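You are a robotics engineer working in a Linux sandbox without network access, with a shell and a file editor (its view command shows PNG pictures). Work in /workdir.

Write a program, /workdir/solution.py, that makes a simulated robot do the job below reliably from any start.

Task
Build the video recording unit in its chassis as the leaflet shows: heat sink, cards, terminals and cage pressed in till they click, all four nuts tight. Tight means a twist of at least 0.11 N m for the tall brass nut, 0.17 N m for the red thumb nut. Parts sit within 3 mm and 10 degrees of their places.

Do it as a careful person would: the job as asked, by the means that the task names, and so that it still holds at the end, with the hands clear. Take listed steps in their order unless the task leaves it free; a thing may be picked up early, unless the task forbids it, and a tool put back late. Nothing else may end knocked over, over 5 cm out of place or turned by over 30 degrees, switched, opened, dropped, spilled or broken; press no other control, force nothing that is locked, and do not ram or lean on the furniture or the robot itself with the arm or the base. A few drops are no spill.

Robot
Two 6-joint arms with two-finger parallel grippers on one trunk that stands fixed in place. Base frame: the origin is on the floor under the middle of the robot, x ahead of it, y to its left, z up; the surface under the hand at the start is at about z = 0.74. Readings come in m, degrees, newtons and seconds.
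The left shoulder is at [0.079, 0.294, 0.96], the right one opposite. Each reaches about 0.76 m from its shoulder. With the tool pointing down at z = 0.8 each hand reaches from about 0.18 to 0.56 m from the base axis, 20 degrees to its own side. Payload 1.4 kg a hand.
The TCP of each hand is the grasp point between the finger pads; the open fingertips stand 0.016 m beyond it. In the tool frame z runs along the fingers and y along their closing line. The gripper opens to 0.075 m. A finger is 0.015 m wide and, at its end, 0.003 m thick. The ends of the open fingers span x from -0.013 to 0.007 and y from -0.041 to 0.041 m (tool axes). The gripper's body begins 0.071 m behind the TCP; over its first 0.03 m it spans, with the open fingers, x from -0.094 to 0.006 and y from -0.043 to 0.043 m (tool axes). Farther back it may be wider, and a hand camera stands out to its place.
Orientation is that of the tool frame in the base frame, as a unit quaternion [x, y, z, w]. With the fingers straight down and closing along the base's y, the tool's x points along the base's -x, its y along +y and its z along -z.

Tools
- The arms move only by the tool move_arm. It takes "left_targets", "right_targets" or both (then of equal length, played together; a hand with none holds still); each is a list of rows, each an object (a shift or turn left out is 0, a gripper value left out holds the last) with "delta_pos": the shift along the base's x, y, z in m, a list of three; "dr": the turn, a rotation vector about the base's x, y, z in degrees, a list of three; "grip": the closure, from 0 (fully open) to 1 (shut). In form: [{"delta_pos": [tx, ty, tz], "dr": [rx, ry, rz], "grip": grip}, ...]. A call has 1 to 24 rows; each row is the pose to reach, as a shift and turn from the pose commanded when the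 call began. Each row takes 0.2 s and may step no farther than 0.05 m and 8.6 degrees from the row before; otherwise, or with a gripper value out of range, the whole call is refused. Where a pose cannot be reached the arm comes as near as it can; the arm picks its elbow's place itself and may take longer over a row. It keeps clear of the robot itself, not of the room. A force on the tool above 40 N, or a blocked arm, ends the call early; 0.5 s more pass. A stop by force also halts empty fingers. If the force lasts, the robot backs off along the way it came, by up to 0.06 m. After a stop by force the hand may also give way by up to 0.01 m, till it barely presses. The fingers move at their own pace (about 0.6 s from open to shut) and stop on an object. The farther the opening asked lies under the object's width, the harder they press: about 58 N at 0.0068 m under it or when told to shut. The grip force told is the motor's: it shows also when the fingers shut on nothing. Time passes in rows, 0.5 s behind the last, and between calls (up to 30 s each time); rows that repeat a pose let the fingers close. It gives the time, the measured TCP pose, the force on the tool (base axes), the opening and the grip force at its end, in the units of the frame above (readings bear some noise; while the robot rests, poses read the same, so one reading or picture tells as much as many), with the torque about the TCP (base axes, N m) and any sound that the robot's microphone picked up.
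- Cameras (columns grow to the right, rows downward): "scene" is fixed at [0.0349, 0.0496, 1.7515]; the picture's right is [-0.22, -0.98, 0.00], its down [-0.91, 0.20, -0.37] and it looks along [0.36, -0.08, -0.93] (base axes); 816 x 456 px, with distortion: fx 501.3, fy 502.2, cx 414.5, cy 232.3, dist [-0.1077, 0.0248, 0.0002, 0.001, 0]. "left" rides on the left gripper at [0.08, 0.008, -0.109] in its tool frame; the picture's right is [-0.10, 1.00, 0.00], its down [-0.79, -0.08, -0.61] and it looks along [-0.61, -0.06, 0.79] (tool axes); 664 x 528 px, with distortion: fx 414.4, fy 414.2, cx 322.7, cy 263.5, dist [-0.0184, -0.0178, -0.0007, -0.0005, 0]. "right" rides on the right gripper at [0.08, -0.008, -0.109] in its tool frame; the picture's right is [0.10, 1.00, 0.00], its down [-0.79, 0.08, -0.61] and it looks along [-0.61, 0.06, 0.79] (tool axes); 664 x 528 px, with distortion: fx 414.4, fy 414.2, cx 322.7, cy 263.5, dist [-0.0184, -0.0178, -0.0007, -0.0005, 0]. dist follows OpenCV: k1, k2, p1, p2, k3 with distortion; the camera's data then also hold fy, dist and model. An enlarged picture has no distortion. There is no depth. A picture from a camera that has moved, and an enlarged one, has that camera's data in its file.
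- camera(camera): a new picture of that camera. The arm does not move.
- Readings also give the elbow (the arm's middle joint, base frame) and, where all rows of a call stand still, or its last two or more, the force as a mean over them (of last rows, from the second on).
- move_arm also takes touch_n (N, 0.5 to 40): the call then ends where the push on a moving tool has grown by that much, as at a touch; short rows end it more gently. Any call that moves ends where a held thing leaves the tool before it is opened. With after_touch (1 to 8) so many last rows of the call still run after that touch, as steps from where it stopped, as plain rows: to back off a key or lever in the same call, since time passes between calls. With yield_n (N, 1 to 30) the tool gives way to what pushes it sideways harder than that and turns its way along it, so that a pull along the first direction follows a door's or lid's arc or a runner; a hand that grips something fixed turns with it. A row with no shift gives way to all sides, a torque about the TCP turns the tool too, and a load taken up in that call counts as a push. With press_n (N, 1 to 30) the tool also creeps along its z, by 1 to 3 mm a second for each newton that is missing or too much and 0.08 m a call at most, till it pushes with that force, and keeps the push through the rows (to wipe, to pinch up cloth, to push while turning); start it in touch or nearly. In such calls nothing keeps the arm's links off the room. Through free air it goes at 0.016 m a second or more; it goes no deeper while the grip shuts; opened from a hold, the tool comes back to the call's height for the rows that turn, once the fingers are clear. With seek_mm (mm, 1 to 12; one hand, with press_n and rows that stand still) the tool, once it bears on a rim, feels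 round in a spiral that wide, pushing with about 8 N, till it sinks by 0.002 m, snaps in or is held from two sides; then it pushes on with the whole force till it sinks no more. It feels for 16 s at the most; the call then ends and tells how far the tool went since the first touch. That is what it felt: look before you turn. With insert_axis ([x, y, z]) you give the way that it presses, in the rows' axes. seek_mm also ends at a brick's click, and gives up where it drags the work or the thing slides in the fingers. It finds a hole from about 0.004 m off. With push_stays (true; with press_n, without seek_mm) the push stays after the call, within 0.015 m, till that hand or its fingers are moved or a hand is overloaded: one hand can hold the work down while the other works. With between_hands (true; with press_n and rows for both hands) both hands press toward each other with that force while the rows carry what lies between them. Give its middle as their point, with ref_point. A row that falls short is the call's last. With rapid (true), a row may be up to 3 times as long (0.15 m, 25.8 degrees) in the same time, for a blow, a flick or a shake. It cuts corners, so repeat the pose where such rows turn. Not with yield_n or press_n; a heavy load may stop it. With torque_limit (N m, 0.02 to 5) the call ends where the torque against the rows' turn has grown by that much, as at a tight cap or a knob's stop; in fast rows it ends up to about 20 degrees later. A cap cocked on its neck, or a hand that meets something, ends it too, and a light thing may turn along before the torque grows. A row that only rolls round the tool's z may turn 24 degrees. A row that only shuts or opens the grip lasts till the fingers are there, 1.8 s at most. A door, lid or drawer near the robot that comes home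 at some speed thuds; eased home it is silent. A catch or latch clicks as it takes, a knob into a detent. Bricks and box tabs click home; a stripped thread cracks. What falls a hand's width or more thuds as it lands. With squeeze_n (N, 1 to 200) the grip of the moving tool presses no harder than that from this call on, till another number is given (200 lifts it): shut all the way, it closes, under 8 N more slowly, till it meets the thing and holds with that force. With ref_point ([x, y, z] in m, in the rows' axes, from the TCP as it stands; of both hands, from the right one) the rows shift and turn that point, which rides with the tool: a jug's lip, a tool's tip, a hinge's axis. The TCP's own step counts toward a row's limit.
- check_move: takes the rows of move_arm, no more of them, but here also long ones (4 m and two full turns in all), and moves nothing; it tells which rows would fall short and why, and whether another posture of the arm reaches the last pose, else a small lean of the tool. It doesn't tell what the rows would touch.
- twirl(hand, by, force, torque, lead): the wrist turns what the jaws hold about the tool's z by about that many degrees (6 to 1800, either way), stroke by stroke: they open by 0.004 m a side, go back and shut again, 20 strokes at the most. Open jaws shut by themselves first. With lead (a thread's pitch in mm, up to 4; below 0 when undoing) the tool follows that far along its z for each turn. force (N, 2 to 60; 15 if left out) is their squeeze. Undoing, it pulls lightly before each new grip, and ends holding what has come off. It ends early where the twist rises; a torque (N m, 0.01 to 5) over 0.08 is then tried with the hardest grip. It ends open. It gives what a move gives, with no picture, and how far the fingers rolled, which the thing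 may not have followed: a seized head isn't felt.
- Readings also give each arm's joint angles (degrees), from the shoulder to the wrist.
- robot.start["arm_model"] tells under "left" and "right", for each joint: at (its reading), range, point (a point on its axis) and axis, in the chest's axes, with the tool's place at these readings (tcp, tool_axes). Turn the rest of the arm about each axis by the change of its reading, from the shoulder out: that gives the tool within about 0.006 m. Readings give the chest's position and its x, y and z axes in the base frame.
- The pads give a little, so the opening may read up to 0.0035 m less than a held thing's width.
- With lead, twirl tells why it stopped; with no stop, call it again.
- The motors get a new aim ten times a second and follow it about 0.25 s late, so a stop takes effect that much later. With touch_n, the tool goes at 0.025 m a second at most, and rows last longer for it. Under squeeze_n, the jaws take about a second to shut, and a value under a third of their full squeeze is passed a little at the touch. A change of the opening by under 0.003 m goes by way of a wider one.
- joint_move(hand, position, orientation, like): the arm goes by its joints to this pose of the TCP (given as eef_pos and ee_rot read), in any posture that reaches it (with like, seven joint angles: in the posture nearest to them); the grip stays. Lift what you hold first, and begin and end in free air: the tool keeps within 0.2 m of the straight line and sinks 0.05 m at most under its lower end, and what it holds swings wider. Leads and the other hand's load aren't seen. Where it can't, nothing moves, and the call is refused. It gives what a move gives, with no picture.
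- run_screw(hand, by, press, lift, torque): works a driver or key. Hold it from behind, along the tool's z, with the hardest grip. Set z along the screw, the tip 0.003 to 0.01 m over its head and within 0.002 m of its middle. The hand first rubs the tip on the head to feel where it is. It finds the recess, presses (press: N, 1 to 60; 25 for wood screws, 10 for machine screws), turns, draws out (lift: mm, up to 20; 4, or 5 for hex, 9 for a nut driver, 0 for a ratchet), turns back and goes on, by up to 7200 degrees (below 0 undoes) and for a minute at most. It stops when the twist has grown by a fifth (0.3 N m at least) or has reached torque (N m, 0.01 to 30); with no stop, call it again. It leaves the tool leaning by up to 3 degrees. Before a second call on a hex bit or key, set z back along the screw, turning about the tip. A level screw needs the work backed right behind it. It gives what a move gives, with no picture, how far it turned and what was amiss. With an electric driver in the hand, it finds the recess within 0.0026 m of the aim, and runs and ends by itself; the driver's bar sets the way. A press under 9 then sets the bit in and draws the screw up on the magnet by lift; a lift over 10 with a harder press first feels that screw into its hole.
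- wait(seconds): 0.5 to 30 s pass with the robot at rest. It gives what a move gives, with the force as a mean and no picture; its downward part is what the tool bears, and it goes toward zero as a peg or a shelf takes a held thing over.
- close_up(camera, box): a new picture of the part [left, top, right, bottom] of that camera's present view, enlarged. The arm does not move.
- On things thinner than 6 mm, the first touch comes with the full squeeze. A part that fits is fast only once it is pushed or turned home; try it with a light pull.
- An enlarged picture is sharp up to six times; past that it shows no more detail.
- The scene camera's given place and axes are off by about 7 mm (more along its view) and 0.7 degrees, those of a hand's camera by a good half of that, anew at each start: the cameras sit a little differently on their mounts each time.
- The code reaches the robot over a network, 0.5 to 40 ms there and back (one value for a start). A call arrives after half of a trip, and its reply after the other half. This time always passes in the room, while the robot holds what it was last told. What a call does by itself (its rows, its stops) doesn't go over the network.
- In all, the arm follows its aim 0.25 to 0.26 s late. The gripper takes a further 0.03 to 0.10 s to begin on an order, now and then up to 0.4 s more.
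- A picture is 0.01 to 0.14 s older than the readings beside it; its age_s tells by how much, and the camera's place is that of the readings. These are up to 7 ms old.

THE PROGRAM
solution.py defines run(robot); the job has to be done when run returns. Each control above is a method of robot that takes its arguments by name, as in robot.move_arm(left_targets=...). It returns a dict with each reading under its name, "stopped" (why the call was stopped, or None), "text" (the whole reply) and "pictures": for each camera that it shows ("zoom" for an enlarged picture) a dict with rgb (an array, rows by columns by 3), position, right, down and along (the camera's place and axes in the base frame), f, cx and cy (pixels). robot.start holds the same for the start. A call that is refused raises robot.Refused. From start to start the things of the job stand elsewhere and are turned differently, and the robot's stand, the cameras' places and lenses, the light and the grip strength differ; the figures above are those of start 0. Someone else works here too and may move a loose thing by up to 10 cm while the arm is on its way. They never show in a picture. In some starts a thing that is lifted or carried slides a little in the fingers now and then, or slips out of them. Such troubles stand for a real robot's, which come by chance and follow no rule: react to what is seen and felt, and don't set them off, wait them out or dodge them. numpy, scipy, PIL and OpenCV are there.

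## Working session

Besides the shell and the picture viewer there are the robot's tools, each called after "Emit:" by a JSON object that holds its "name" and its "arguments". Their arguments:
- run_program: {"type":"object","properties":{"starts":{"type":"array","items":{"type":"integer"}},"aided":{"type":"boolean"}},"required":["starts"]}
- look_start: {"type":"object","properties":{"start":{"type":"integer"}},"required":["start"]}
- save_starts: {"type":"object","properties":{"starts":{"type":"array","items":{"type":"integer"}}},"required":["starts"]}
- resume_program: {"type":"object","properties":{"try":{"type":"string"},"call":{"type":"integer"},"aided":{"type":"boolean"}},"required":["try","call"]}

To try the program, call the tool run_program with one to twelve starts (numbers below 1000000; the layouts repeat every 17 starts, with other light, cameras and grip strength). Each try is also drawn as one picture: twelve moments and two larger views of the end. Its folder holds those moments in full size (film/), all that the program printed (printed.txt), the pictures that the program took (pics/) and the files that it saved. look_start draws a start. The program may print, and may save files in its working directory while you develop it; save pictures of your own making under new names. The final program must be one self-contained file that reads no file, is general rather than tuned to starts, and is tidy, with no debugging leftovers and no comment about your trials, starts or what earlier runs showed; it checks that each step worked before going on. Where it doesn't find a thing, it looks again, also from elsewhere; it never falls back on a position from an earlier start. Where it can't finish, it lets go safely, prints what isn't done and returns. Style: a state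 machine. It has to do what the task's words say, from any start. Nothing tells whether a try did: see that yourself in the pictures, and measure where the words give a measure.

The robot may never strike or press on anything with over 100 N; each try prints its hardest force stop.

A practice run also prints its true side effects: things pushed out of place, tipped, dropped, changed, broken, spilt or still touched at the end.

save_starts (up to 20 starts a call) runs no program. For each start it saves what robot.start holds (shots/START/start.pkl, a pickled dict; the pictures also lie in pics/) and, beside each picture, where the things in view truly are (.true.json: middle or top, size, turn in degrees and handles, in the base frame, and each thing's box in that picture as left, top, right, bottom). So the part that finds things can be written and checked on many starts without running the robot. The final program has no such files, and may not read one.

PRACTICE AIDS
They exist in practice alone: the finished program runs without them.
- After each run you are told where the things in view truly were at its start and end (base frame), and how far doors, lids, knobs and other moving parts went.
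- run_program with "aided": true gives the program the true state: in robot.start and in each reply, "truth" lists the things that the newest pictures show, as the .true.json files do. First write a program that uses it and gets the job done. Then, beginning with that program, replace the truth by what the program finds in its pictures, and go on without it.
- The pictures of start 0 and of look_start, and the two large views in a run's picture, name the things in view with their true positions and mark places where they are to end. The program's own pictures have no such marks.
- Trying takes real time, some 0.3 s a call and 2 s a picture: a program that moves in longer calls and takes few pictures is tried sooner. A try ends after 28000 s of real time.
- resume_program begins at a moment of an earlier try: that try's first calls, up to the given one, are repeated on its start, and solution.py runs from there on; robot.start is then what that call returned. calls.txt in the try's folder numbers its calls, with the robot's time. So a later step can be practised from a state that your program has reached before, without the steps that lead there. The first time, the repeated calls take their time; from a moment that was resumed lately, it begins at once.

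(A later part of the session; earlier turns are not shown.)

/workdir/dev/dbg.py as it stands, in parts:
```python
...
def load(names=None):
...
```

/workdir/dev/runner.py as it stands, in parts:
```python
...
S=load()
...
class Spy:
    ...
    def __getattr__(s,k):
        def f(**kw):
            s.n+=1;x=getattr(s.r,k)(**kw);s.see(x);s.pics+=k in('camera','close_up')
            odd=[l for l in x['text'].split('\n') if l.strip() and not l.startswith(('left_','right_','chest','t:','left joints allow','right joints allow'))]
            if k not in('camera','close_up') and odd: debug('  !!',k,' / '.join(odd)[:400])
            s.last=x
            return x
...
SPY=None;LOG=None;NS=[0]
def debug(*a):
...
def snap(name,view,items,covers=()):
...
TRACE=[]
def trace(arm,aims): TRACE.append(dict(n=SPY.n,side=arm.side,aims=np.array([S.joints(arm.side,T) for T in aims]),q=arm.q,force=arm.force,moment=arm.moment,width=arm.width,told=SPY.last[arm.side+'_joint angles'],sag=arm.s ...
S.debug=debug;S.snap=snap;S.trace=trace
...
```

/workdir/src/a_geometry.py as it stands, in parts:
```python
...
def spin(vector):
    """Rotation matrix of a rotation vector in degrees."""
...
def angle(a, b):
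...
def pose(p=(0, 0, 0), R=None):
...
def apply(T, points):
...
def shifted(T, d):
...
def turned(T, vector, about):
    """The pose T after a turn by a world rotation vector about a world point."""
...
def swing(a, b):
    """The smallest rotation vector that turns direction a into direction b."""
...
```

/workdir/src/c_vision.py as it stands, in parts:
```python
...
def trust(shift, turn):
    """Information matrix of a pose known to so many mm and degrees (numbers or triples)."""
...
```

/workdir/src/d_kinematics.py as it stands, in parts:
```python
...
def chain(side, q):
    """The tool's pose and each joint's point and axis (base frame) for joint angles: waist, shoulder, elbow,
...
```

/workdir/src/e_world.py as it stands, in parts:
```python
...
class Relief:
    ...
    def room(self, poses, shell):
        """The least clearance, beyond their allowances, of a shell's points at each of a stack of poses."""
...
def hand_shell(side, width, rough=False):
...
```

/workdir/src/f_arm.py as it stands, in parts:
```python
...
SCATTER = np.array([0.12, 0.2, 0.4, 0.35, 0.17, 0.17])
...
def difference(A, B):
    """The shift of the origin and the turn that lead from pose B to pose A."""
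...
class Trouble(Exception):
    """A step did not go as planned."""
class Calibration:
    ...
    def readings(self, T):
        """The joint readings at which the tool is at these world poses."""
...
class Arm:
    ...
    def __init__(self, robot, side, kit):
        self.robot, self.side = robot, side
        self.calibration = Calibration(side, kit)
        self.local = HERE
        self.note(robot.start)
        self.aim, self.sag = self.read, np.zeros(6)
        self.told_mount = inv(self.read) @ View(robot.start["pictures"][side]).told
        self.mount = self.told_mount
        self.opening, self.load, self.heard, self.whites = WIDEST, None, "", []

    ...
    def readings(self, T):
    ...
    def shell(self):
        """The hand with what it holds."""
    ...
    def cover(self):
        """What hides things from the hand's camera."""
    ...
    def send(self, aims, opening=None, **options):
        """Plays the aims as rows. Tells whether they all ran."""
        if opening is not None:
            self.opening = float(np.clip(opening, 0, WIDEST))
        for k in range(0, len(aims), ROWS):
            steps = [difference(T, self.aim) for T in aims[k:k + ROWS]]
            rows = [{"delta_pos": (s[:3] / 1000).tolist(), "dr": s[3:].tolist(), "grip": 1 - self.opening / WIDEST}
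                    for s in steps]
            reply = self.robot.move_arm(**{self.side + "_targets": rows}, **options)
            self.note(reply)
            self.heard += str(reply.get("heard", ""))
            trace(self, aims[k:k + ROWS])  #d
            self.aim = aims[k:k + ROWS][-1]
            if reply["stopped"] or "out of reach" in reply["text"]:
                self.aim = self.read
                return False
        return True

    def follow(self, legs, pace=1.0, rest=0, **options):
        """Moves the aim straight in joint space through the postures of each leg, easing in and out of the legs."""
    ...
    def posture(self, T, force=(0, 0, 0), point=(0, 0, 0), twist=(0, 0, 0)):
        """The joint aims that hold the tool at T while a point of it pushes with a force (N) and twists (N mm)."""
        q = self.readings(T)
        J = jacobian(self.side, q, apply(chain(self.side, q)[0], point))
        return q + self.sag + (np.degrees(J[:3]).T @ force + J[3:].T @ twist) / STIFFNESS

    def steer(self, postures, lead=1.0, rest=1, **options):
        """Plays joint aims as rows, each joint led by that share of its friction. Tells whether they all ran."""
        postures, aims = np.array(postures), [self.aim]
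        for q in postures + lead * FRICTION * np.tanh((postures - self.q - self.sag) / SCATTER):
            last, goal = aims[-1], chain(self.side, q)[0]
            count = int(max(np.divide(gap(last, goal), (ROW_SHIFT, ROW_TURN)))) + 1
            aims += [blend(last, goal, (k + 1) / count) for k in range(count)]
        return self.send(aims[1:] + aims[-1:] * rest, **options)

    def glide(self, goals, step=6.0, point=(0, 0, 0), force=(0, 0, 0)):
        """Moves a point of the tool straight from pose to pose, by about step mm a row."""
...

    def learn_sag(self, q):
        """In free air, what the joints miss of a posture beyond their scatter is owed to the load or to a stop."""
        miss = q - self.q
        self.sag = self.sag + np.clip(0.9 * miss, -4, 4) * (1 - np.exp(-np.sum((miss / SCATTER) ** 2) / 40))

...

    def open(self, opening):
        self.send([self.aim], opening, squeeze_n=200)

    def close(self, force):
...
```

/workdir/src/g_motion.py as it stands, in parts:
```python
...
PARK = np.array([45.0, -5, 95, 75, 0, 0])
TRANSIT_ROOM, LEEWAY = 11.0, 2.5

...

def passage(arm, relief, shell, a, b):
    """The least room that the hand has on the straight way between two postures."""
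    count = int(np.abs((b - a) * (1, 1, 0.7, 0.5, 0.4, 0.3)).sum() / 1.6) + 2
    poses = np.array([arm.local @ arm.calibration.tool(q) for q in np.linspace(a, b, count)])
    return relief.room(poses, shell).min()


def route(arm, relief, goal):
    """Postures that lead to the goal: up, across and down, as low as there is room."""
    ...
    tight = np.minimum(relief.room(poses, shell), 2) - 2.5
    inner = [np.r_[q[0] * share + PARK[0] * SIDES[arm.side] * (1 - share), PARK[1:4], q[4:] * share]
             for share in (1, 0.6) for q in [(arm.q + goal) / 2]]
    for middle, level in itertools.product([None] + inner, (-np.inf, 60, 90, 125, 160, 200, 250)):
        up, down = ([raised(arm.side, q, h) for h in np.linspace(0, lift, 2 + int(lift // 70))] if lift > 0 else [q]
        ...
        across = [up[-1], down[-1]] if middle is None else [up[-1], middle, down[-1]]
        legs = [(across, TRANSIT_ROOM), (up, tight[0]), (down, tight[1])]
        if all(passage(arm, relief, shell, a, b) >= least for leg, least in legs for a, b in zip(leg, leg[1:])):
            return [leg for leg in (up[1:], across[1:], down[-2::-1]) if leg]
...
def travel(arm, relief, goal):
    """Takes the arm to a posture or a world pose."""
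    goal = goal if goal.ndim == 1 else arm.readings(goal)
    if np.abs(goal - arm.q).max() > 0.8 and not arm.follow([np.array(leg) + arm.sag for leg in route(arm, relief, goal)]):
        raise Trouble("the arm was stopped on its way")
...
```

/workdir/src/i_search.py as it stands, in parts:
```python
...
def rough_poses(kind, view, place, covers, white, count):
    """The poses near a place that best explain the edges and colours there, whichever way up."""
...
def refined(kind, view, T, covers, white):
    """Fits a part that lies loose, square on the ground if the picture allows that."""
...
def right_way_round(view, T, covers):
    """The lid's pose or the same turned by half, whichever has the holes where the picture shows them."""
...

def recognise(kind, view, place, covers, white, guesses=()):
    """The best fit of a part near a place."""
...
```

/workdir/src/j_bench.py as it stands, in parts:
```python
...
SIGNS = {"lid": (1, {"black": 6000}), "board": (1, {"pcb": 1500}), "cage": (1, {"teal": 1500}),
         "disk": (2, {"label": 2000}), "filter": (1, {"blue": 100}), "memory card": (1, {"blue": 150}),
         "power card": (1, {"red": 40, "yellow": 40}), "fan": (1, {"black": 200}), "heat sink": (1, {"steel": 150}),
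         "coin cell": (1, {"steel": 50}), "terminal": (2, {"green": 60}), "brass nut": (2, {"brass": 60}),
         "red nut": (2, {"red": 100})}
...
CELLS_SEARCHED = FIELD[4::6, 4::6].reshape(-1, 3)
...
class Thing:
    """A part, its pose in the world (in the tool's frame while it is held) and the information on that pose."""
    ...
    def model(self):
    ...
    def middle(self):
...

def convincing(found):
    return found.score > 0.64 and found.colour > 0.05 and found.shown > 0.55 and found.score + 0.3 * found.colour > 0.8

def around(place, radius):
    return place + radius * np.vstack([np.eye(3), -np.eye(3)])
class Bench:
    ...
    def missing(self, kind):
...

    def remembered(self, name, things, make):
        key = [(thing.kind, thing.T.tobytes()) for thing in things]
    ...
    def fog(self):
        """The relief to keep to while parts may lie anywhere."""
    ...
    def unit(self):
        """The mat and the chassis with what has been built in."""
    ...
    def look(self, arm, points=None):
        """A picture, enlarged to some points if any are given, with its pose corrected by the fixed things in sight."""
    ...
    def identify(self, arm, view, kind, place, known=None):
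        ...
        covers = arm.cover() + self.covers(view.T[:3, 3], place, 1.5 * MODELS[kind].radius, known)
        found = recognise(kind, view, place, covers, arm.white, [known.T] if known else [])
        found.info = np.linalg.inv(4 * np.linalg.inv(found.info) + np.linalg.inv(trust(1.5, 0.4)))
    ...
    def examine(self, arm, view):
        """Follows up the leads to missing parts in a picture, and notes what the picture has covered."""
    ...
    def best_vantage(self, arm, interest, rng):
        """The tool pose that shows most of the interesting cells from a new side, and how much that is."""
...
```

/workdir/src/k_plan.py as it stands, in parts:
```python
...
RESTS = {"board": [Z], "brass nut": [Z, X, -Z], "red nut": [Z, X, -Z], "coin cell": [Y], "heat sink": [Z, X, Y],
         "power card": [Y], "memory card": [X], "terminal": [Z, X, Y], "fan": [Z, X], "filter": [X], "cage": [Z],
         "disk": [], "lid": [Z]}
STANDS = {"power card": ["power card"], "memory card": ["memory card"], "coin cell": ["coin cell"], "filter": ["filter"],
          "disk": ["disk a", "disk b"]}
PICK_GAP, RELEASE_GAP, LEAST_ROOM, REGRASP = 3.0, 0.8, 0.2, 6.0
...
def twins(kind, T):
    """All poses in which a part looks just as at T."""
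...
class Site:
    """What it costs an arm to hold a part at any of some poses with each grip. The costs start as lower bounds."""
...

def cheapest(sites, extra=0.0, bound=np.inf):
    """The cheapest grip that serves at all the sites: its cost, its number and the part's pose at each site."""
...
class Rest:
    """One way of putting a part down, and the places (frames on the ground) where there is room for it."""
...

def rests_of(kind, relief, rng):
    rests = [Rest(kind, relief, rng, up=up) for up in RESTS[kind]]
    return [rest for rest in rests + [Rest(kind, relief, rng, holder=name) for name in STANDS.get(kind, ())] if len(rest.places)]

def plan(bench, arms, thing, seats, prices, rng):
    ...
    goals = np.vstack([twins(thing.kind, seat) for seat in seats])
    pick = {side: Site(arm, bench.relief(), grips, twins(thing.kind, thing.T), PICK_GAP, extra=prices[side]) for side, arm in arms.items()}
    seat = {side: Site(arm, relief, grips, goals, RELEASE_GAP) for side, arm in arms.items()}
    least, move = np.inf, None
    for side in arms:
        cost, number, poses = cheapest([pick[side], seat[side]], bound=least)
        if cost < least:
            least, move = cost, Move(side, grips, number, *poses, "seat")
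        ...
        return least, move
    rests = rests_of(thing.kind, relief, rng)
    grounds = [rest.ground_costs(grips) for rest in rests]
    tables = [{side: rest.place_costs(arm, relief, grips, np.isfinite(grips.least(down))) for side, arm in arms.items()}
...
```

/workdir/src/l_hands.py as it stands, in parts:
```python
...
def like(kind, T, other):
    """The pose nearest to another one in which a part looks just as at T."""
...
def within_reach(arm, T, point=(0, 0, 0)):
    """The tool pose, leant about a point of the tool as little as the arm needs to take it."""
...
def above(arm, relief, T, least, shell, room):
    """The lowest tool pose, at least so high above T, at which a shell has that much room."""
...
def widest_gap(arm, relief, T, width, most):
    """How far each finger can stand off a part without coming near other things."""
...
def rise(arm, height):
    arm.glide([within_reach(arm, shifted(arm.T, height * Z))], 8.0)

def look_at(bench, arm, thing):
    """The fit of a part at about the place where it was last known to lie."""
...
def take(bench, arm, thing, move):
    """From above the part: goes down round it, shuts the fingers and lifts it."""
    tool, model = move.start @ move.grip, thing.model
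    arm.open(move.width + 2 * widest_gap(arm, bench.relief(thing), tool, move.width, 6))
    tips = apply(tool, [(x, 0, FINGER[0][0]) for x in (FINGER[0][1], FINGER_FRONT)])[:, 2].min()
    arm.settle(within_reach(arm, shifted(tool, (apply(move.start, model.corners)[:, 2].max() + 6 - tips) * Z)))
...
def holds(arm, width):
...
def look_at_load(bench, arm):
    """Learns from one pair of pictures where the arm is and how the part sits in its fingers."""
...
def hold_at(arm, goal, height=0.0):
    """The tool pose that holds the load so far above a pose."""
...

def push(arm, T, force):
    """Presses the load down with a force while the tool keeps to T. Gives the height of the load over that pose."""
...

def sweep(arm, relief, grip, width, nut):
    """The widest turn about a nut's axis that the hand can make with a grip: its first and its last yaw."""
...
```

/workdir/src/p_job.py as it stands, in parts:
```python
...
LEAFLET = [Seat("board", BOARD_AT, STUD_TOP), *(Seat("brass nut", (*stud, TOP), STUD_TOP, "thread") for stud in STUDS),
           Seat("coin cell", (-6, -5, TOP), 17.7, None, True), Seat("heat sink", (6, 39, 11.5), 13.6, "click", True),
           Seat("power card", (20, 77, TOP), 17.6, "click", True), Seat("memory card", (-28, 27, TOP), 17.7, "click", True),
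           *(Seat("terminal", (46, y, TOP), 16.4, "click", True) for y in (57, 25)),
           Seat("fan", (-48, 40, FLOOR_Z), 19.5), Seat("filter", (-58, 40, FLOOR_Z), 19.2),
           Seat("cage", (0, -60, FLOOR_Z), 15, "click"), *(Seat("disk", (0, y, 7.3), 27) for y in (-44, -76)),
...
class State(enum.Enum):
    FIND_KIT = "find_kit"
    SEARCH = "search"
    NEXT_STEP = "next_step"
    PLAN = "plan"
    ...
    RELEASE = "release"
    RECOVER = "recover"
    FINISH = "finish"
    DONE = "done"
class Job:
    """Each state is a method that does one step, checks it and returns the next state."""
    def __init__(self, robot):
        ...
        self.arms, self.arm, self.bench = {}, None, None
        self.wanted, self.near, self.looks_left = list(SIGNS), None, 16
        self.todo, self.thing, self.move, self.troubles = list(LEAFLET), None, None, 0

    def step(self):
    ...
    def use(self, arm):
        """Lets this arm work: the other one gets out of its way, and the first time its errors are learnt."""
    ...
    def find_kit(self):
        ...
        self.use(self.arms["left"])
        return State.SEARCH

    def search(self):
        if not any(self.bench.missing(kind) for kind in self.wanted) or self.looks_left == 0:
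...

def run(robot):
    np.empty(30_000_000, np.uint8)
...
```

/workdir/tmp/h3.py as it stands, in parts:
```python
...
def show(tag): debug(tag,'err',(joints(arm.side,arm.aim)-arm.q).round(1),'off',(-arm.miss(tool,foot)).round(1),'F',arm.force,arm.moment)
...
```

View /workdir/runs/018_start6/film/11_176s.png

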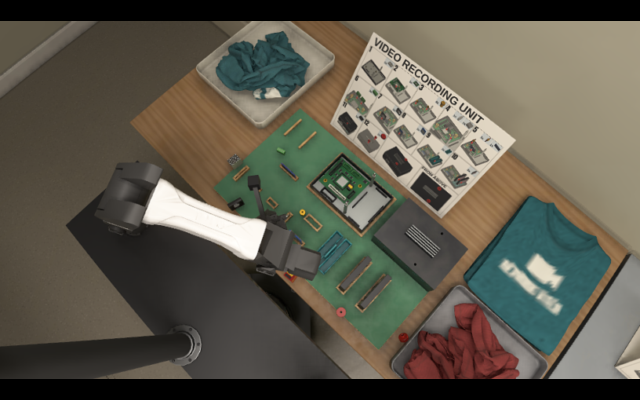

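```bash
cd /workdir && python - <<'E'
import re
p='src/f_arm.py';s=open(p).read()
s=s.replace("self.aim, self.sag = self.read, np.zeros(6)","self.aim = self.read")
s=s.replace("return q + self.sag + (np.degrees","return q + (np.degrees")
s=s.replace("np.tanh((postures - self.q - self.sag) / SCATTER)","np.tanh((postures - self.q) / SCATTER)")
a=s.index("    def learn_sag(");b=s.index("    def open(self")
s=s[:a]+'''    def learn_aim(self, T):
        """In free air, what the tool misses of a pose beyond its scatter is owed to the load or to a stop."""
        q = self.readings(T)
        share = 0.95 - 0.85 * np.exp(-np.sum(((q - self.q) / SCATTER) ** 2) / 40)
        miss = share * difference(self.read, chain(self.side, q)[0])
        self.aim = pose(self.aim[:3, 3] + miss[:3], spin(miss[3:]) @ self.aim[:3, :3])

    def settle(self, T, within=(1.5, 1.5, 2.5), tries=3, point=(0, 0, 0)):
        """Glides to a pose in free air, again till it is there."""
        for _ in range(tries):
            self.glide([T], 8.0, point)
            self.learn_aim(T)
            debug(f"   settle {self.miss(T, point).round(1)} {gap(T, self.T)[1]:.1f}")  #d
            if (np.abs(self.miss(T, point)) < within).all() and gap(T, self.T)[1] < 1.0:
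                break

'''+s[b:]
open(p,'w').write(s)

p='src/g_motion.py';s=open(p).read()
s=s.replace('''def passage(arm, relief, shell, a, b):
    """The least room that the hand has on the straight way between two postures."""
    count = int(np.abs((b - a) * (1, 1, 0.7, 0.5, 0.4, 0.3)).sum() / 1.6) + 2
    poses = np.array([arm.local @ arm.calibration.tool(q) for q in np.linspace(a, b, count)])
    return relief.room(poses, shell).min()
''','''def passage(arm, relief, shell, a, b, floor):
    """The least room that the hand has on the straight way between two postures, also over a level floor."""
    count = int(np.abs((b - a) * (1, 1, 0.7, 0.5, 0.4, 0.3)).sum() / 1.6) + 2
    poses = np.array([arm.local @ arm.calibration.tool(q) for q in np.linspace(a, b, count)])
    return min(relief.room(poses, shell).min(), (poses[:, 2, :3] @ shell[:, :3].T + poses[:, 2, 3:]).min() - floor)
''')
s=s.replace('''        legs = [(across, TRANSIT_ROOM), (up, tight[0]), (down, tight[1])]
        if all(passage(arm, relief, shell, a, b) >= least for leg, least in legs for a, b in zip(leg, leg[1:])):''','''        legs = [(across, TRANSIT_ROOM, floor), (up, tight[0], -np.inf), (down, tight[1], -np.inf)]
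        if all(passage(arm, relief, shell, a, b, low) >= least for leg, least, low in legs for a, b in zip(leg, leg[1:])):''')
s=s.replace('''    inner = [np.r_''','''    floor = SMALL_PARTS_TOP if np.linalg.norm(poses[0, :2, 3] - poses[1, :2, 3]) > 70 else -np.inf
    inner = [np.r_''')
s=s.replace("TRANSIT_ROOM, LEEWAY = 11.0, 2.5","TRANSIT_ROOM, LEEWAY, SMALL_PARTS_TOP = 11.0, 2.5, 40.0")
s=s.replace("(-np.inf, 60, 90, 125, 160, 200, 250)","(-np.inf, 50, 75, 100, 125, 150, 175, 210, 250)")
s=s.replace("not arm.follow([np.array(leg) + arm.sag for leg in route(arm, relief, goal)]):","not arm.follow(route(arm, relief, goal), rest=1):")
open(p,'w').write(s)

p='src/j_bench.py';s=open(p).read()
s=s.replace("found = recognise(kind, view, place, covers, arm.white, [known.T] if known else [])","found = recognise(kind, view, place, covers, arm.white, known and known.T)")
a=s.index("def convincing(");b=s.index("def around(")
conv=s[a:b];s=s[:a]+s[b:]
s=s.replace('''    def remembered(self''','''    def forget(self, thing):
        """A part is gone from its place, so what earlier pictures covered counts no more."""
        self.things, self.looks = [other for other in self.things if other is not thing], []

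    def remembered(self''')
open(p,'w').write(s)
p='src/i_search.py';s=open(p).read()
a=s.index("def recognise(")
s=s[:a]+conv+'''def recognise(kind, view, place, covers, white, known=None):
    """The best fit of a part near a place. A known pose that still fits is only refined."""
    fits = [] if known is None else [refined(kind, view, known, covers, white)]
    if fits and fits[0].score > 0.7 and fits[0].colour > 0.05:
        return fits[0]
    fits += [refined(kind, view, T, covers, white) for T in rough_poses(kind, view, place, covers, white, 7)]
    best = max(fits, key=lambda found: found.merit)
    if kind == "lid":
        best.T = right_way_round(view, best.T, covers)
    return best
'''
open(p,'w').write(s)

p='src/k_plan.py';s=open(p).read()
s=s.replace('''def cheapest(sites''','''class InHand:
    """Stands for the site where a part was taken: only the grip nearest to the one that holds it is open."""

    def __init__(self, arm, grips):
        self.grips, self.poses = grips, [HERE]
        self.cost = np.full((1, len(grips.cost)), np.inf)
        self.sure = np.ones(self.cost.shape, bool)
        if arm.load:
            tools = np.array([inv(T) for T in twins(arm.load.kind, arm.load.T)])[:, None, :3]
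            apart = (((tools - grips.poses[:, :3]) * (30, 30, 30, 1)) ** 2).sum((2, 3))
            self.cost[0, apart.min(0).argmin()] = 0

    def measure(self, k, i):
        pass


def cheapest(sites''')
s=s.replace('''    pick = {side: Site(arm, bench.relief(), grips, twins(thing.kind, thing.T), PICK_GAP, extra=prices[side]) for side, arm in arms.items()}
    seat = {side: Site(arm, relief, grips, goals, RELEASE_GAP) for side, arm in arms.items()}
    least, move = np.inf, None
    for side in arms:
        cost, number, poses = cheapest([pick[side], seat[side]], bound=least)''','''    pick = {side: Site(arm, bench.relief(), grips, twins(thing.kind, thing.T), PICK_GAP, extra=prices[side])
            if thing in bench.things else InHand(arm, grips) for side, arm in arms.items()}
    seat = {side: Site(arm, relief, grips, goals, RELEASE_GAP) for side, arm in arms.items()}
    least, move = np.inf, None
    for side in arms:
        cost, number, poses = cheapest([pick[side], seat[side]], prices["direct"], least)''')
s=s.replace('''    rests = rests_of(thing.kind, relief, rng)
''','''    rests = rests_of(thing.kind, bench.relief(), relief, rng)
''')
s=s.replace('''def rests_of(kind, relief, rng):
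    rests = [Rest(kind, relief, rng, up=up) for up in RESTS[kind]]
    return [rest for rest in rests + [Rest(kind, relief, rng, holder=name) for name in STANDS.get(kind, ())] if len(rest.places)]''','''def rests_of(kind, before, relief, rng):
    """The ways to put a part down. The holder that it stood in before is none of them."""
    rests = [Rest(kind, relief, rng, up=up) for up in RESTS[kind]]
    rests += [Rest(kind, before, rng, holder=name) for name in STANDS.get(kind, ())]
    return [rest for rest in rests if len(rest.places)]''')
open(p,'w').write(s)

p='src/l_hands.py';s=open(p).read()
s=s.replace('''    arm.glide([within_reach(arm, shifted(arm.T, height * Z))], 8.0)''','''    arm.settle(within_reach(arm, shifted(arm.T, height * Z)), 5, 2)''')
s=s.replace('''    arm.open(move.width + 2 * widest_gap(arm, bench.relief(thing), tool, move.width, 6))
''','''    arm.opening = move.width + 2 * widest_gap(arm, bench.relief(thing), tool, move.width, 6)
''')
a=s.index("def push(");b=s.index("def sweep(")
s=s[:a]+'''def load_offset(arm, goal):
    """The shift and turn by which the load is off a pose."""
    held = arm.T @ arm.load.T
    return difference(held, like(arm.load.kind, goal, held))


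def push(arm, T, force, slant=0.0):
    """Presses the load down with a force, slanted by a share of the hand's lean, while the tool keeps to T."""
    foot = arm.load.T[:3, 3]
    done = arm.steer([arm.posture(T, force * unit(slant * T[:3, 2] - (1 - slant) * Z), foot)], 0, 0)
    debug(f"   push {force:.0f}: off {(-arm.miss(T, foot)).round(1)} turn {difference(arm.T, T)[3:].round(1)} F {arm.force} w {arm.width:.1f} {arm.heard}")  #d
    return done


def wiggle(arm, T, force, sideways):
    """Rubs the load round a pose under a light push, so that it finds its way in."""
    foot = arm.load.T[:3, 3]
    pulls = [spin(a * Z) @ X * sideways * min(a / 180, (900 - a) / 120, 1) for a in range(60, 901, 60)]
    arm.steer([arm.posture(T, pull - force * Z, foot) for pull in pulls], 0)
    debug(f"   wiggle: off {(-arm.miss(T, foot)).round(1)} turn {difference(arm.T, T)[3:].round(1)}")  #d


def withdraw(bench, arm):
    """Rises clear with empty fingers and opens them."""
    arm.load = None
    arm.settle(above(arm, bench.relief(), arm.T, 20, hand_shell(arm.side, WIDEST), 3), 5, 2)
    arm.open(WIDEST)


def let_go(bench, arm, width):
    """Opens the fingers as far as there is room and rises clear. Gives the part as it should now lie."""
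    thing = Thing(arm.load.kind, arm.T @ arm.load.T, trust(2, 4))
    arm.steer([arm.q], 0)
    arm.open(width + 2 * widest_gap(arm, bench.relief(), arm.T, width, 5))
    bench.things.append(thing)
    withdraw(bench, arm)
    return thing


'''+s[b:]
open(p,'w').write(s)

p='src/p_job.py';s=open(p).read()
s=s.replace('''    SEARCH = "search"
''','''    SURVEY = "survey"
    SEARCH = "search"
''').replace('''    RECOVER = "recover"
''','''    INSPECT = "inspect"
    RECOVER = "recover"
    GIVE_UP = "give_up"
''')
s=s.replace('''        self.wanted, self.near, self.looks_left = list(SIGNS), None, 16
        self.todo, self.thing, self.move, self.troubles = list(LEAFLET), None, None, 0
''','''        self.todo, self.undone = list(LEAFLET), []
        self.thing, self.move, self.lost_at = None, None, None
        self.looks = self.plans = self.tries = self.troubles = 0
''')
a=s.index("        return State.SEARCH\n\n    def search");b=s.index("def run(robot)")
s=s[:a]+'''        return State.SURVEY

    def explore(self, interest):
        """Looks from where most of the interesting cells show. Gives how much that was worth."""
        offers = [(*self.bench.best_vantage(arm, interest, self.rng), arm) for arm in self.arms.values()]
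        T, gain, arm = max(offers, key=lambda offer: offer[1] * (2.5 if offer[2] is self.arm else 1))
        debug(f"search {arm.side} gains {[round(o[1]) for o in offers]} missing {[k for k in SIGNS if self.bench.missing(k)]}")  #d
        fresh = len(arm.calibration.sightings) < 3
        self.looks += 1
        self.use(arm)
        if not fresh and T is not None:
            travel(arm, self.bench.fog(), T)
            self.bench.examine(arm, self.bench.look(arm)[0])
        return max(offer[1] for offer in offers)

    def survey(self):
        if any(map(self.bench.missing, SIGNS)) and self.looks < 12 and self.explore(np.ones(len(CELLS_SEARCHED))) > 25:
            return State.SURVEY
        return State.NEXT_STEP

    @property
    def seat(self):
        return self.todo[0]

    def next_step(self):
        if not self.todo:
            return State.FINISH
        debug(f"== {self.seat.kind} {self.seat.place}")  #d
        self.looks = self.plans = self.tries = self.troubles = 0
        self.lost_at = None
        return State.SEARCH

    def search(self):
        loose = self.bench.loose(self.seat.kind)
        if loose:
            self.thing = loose[0]
            return State.PLAN
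        if self.looks > 18:
            return State.GIVE_UP
        interest = np.ones(len(CELLS_SEARCHED))
        if self.lost_at is not None:
            interest = 0.05 + 3 * np.exp(-0.5 * (np.linalg.norm(CELLS_SEARCHED - self.lost_at, axis=1) / 70) ** 2)
        self.explore(interest)
        return State.SEARCH

    def lose(self, place):
        """The part is no longer where it was: it is sought round that place."""
        self.bench.forget(self.thing)
        self.lost_at, self.looks = place * (1, 1, 0), 0
        return State.SEARCH

    def plan(self):
        self.plans += 1
        held = self.arm.load is not None
        prices = {side: 0.7 * (arm is not self.arm) for side, arm in self.arms.items()}
        prices.update(regrasp=REGRASP, direct=np.inf if held and self.tries > 2 else 0)
        cost, move = plan(self.bench, self.arms, self.thing, [pose(self.seat.place)], prices, self.rng)
        if move is None or self.plans > 14:
            debug("no plan")  #d
            return State.GIVE_UP
        self.move, self.tries = move, 0
        debug(f"plan {cost:.1f} {self.move.side} w{self.move.width:.0f} lean {angle((self.move.start @ self.move.grip)[:3, 2], -Z):.0f}>{angle((self.move.end @ self.move.grip)[:3, 2], -Z):.0f} onto {self.move.onto} {self.thing.middle.round()} > {self.move.end[:3, 3].round()}")  #d
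        return State.CARRY if held else State.APPROACH

    def approach(self):
        arm, relief, thing, move = self.arms[self.move.side], self.bench.relief(), self.thing, self.move
        self.use(arm)
        arm.opening = WIDEST
        travel(arm, relief, above(arm, relief, move.start @ move.grip, 24, hand_shell(arm.side, WIDEST), 5))
        found = look_at(self.bench, arm, thing)
        debug(f"  seen {found.score:.2f} c{found.colour:.2f} s{found.shown:.2f} moved {np.round(gap(like(thing.kind, found.T, move.start), move.start, thing.model.middle), 1)}")  #d
        if found.score < 0.55 or found.colour < 0:
            return self.lose(thing.middle)
        thing.T, planned = found.T, move.start
        move.start = like(thing.kind, found.T, planned)
        shift, turn = gap(planned, move.start, thing.model.middle)
        return State.GRIP if shift < 3 and turn < 5 else State.PLAN

    def grip(self):
        take(self.bench, self.arm, self.thing, self.move)
        return State.CARRY

    def entry(self):
        """How far above its end the part begins to enter its place."""
        onto = self.move.onto
        return 0 if onto == "ground" else (self.seat.mouth - self.seat.place[2] if onto == "seat" else HOLDERS[onto][2])

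    def carry(self):
        arm, relief = self.arm, self.bench.relief()
        tool = self.move.end @ self.move.grip
        travel(arm, relief, above(arm, relief, tool, self.entry() + 10, arm.shell(), 4 + 0.06 * self.thing.model.radius))
        return State.LOWER

    def lower(self):
        arm, goal = self.arm, self.move.end
        self.tries += 1
        for again in range(3):
            if not holds(arm, self.move.width):
                raise Trouble(f"the {self.thing.kind} has slipped out")
            look_at_load(self.bench, arm)
            foot = arm.load.T[:3, 3]
            start = within_reach(arm, hold_at(arm, goal, self.entry() + 8), foot)
            if again == 2 or (np.divide(gap(start, arm.T, foot), (7, 2.5)) < 1).all():
                break
            arm.settle(start, 3, 2, foot)
        fastening = self.seat.fastening if self.move.onto == "seat" else None
        tool, arm.heard = hold_at(arm, goal, self.entry() - 3 if fastening == "thread" else 0), ""
        arm.glide([within_reach(arm, hold_at(arm, goal, self.entry() + 3), foot), tool], 2.5, foot)
        debug(f"  lowered {(-arm.miss(tool, foot)).round(1)}")  #d
        if self.move.onto == "ground":
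            return State.RELEASE
        push(arm, tool, 3)
        for again in range(2):
            look_at_load(self.bench, arm)
            off = load_offset(arm, goal)
            debug(f"  seen at {off.round(1)}")  #d
            if off[2] < 1.8 or fastening and (off[2] < self.entry() - 1.2 or np.hypot(*off[:2]) < 0.8):
                return {"click": State.PRESS, "thread": State.TIGHTEN, None: State.RELEASE}[fastening]
            if not again:
                wiggle(arm, hold_at(arm, goal, off[2]), 3, 2.5)
        raise Trouble(f"the {self.thing.kind} does not go in")

    def press(self):
        arm = self.arm
        tool = hold_at(arm, self.move.end)
        for force in range(6, 34, 3):
            if "snap" in arm.heard or not push(arm, tool, force, np.clip((force - 12) / 20, 0, 0.7)):
                break
        if "snap" not in arm.heard:
            debug("NO SNAP")  #d
        return State.RELEASE

    def tighten(self):
        return State.RELEASE

    def release(self):
        self.thing = let_go(self.bench, self.arm, self.move.width)
        if self.move.onto == "seat":
            return State.INSPECT
        self.thing.T = self.move.rest
        return State.PLAN

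    def inspect(self):
        arm, thing = self.arm, self.thing
        view, _ = self.bench.look(arm, around(thing.middle, 1.3 * thing.model.radius + 8))
        covers = arm.cover() + self.bench.covers(view.T[:3, 3], thing.middle, 1.5 * thing.model.radius, thing)
        found = fit(thing.model, [view], thing.T, trust(2, 3), (1.5, 1, 0.6, 0.4, 0.25), covers)
        snap(f"seated {found.score:.2f}", view, [(thing.model, found.T), (self.bench.unit(), HERE)], covers + [(thing.model, found.T)])  #d
        debug(f"  seated {found.score:.2f} n{found.count} off {difference(found.T, like(thing.kind, self.move.end, found.T)).round(1)}")  #d
        thing.T, thing.seated = self.move.end, True
        self.todo.pop(0)
        return State.NEXT_STEP

    def recover(self):
        arm = self.arm
        if self.troubles > 12:
            return State.GIVE_UP
        if arm.load and holds(arm, self.move.width):
            rise(arm, 20)
            return State.CARRY if self.tries < 3 and self.troubles % 4 else State.PLAN
        dropped, place = arm.load is not None, arm.T[:3, 3]
        if not dropped and arm.opening == 0:
            arm.open(arm.width + 4)
        withdraw(self.bench, arm)
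        return self.lose(place) if dropped else State.SEARCH

    def give_up(self):
        self.undone.append(self.todo.pop(0))
        debug(f"GIVE UP {self.undone[-1].kind}")  #d
        return State.FINISH if self.arm.load else State.NEXT_STEP

    def finish(self):
        return State.DONE


'''+s[b:]
open(p,'w').write(s)
p='dev/runner.py';s=open(p).read()
s=s.replace(",sag=arm.sag","").replace("'right joints allow'))]","'right joints allow','stops so far','heard'))]").replace("debug('  !!',k,' / '.join(odd)[:400])","debug('  !!',k,odd[0][:150])")
open(p,'w').write(s)
E
python dev/lint.py; cat > tmp/h6.py <<'E'
import os
N=int(os.getcwd().split('start')[-1])%17
pick={6:[0,1,2],12:[11,12,13,14,15],10:[0,5,6,7,9,10],11:[11,14,15,16],4:[0,1,10],8:[11,12,0,4,5],15:[14,15,9]}[N]
job.todo=[LEAFLET[k] for k in pick]
def truth(kind,place):
    T=[t for t in getattr(SPY,'last_truth',[]) if ('nut' in t['name'])]
    K=job.bench.trunk
    t=min(T,key=lambda t:np.linalg.norm(apply(K,1000*np.array(t['centre']))-place),default=None)
    return t and {k:v for k,v in t.items() if k not in('box','name','size')}
def tighten():
    arm=job.arm;b=job.bench;seat=job.seat.place;nut=arm.T@arm.load.T
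    nut=pose((*seat[:2],nut[2,3]),spin(swing(nut[:3,2],Z))@nut[:3,:3]);grip=inv(arm.load.T);w=job.move.width
    R=sweep(arm,b.relief(),grip,w,shifted(nut,(seat[2]-nut[2,3])*Z));debug('ranges',np.array(R).tolist(),truth(0,seat))
    hi,lo=min(R,key=lambda r:max(r[1],0,-r[0]));now=0;hi=min(hi,lo+120)
    def tool(a): return turned(nut,a*Z,nut[:3,3])@grip
    still=0
    for k in range(16):
        arm.glide([tool(a) for a in np.arange(now,min(lo,now)-1,-4)],6.0,arm.load.T[:3,3],-2*Z)
        debug('stroke',k,'off',difference(arm.T@arm.load.T,tool(lo)@inv(grip)).round(1),'F',arm.force,'M',arm.moment,'w %.1f sq %.1f'%(arm.width,arm.squeeze),arm.heard)
        look_at_load(b,arm);N=arm.T@arm.load.T;debug('  nut at',(N[:3,3]-seat).round(1),'tilt %.1f'%angle(N[:3,2],Z),truth(0,seat))
        nut=shifted(nut,(N[2,3]-nut[2,3])*Z);still+=N[2,3]-seat[2]<1.2
        if still>3: break
        arm.steer([arm.posture(tool(lo))],0,0)
        arm.open(w+6)
        arm.glide([tool(a) for a in np.arange(lo,hi+1,4)],8.0,arm.load.T[:3,3]);now=hi
        arm.close(15);arm.load.T=inv(arm.T)@turned(nut,hi*Z,nut[:3,3])
    return State.RELEASE
S.Job.tighten=lambda self:tighten()
E
echo '{"keep":1,"hook":"/workdir/tmp/h6.py","until":"t>620"}' > dev/cfg.json; python build.py dev; python -c "
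import json;print(json.load(open('shots/6/pics/000_scene.true.json'))['things'][:3])"
```

```text
[{'name': 'main board', 'centre': [0.542, 0.217, 0.765], 'size': [0.108, 0.094, 0.015], 'yaw': -90.0, 'tilt': 0, 'foot_top_z': [0.758, 0.773], 'box': [352, 116, 414, 171]}, {'name': 'coin cell', 'centre': [0.339, 0.065, 0.76], 'size': [0.003, 0.02, 0.02], 'yaw': -90.0, 'tilt': 3, 'foot_top_z': [0.749, 0.77], 'box': [362, 246, 370, 254]}, {'name': 'cooling fan', 'centre': [0.268, 0.188, 0.77], 'size': [0.04, 0.01, 0.04], 'yaw': -16.0, 'tilt': 0, 'foot_top_z': [0.75, 0.79], 'box': [289, 224, 312, 242]}]
```

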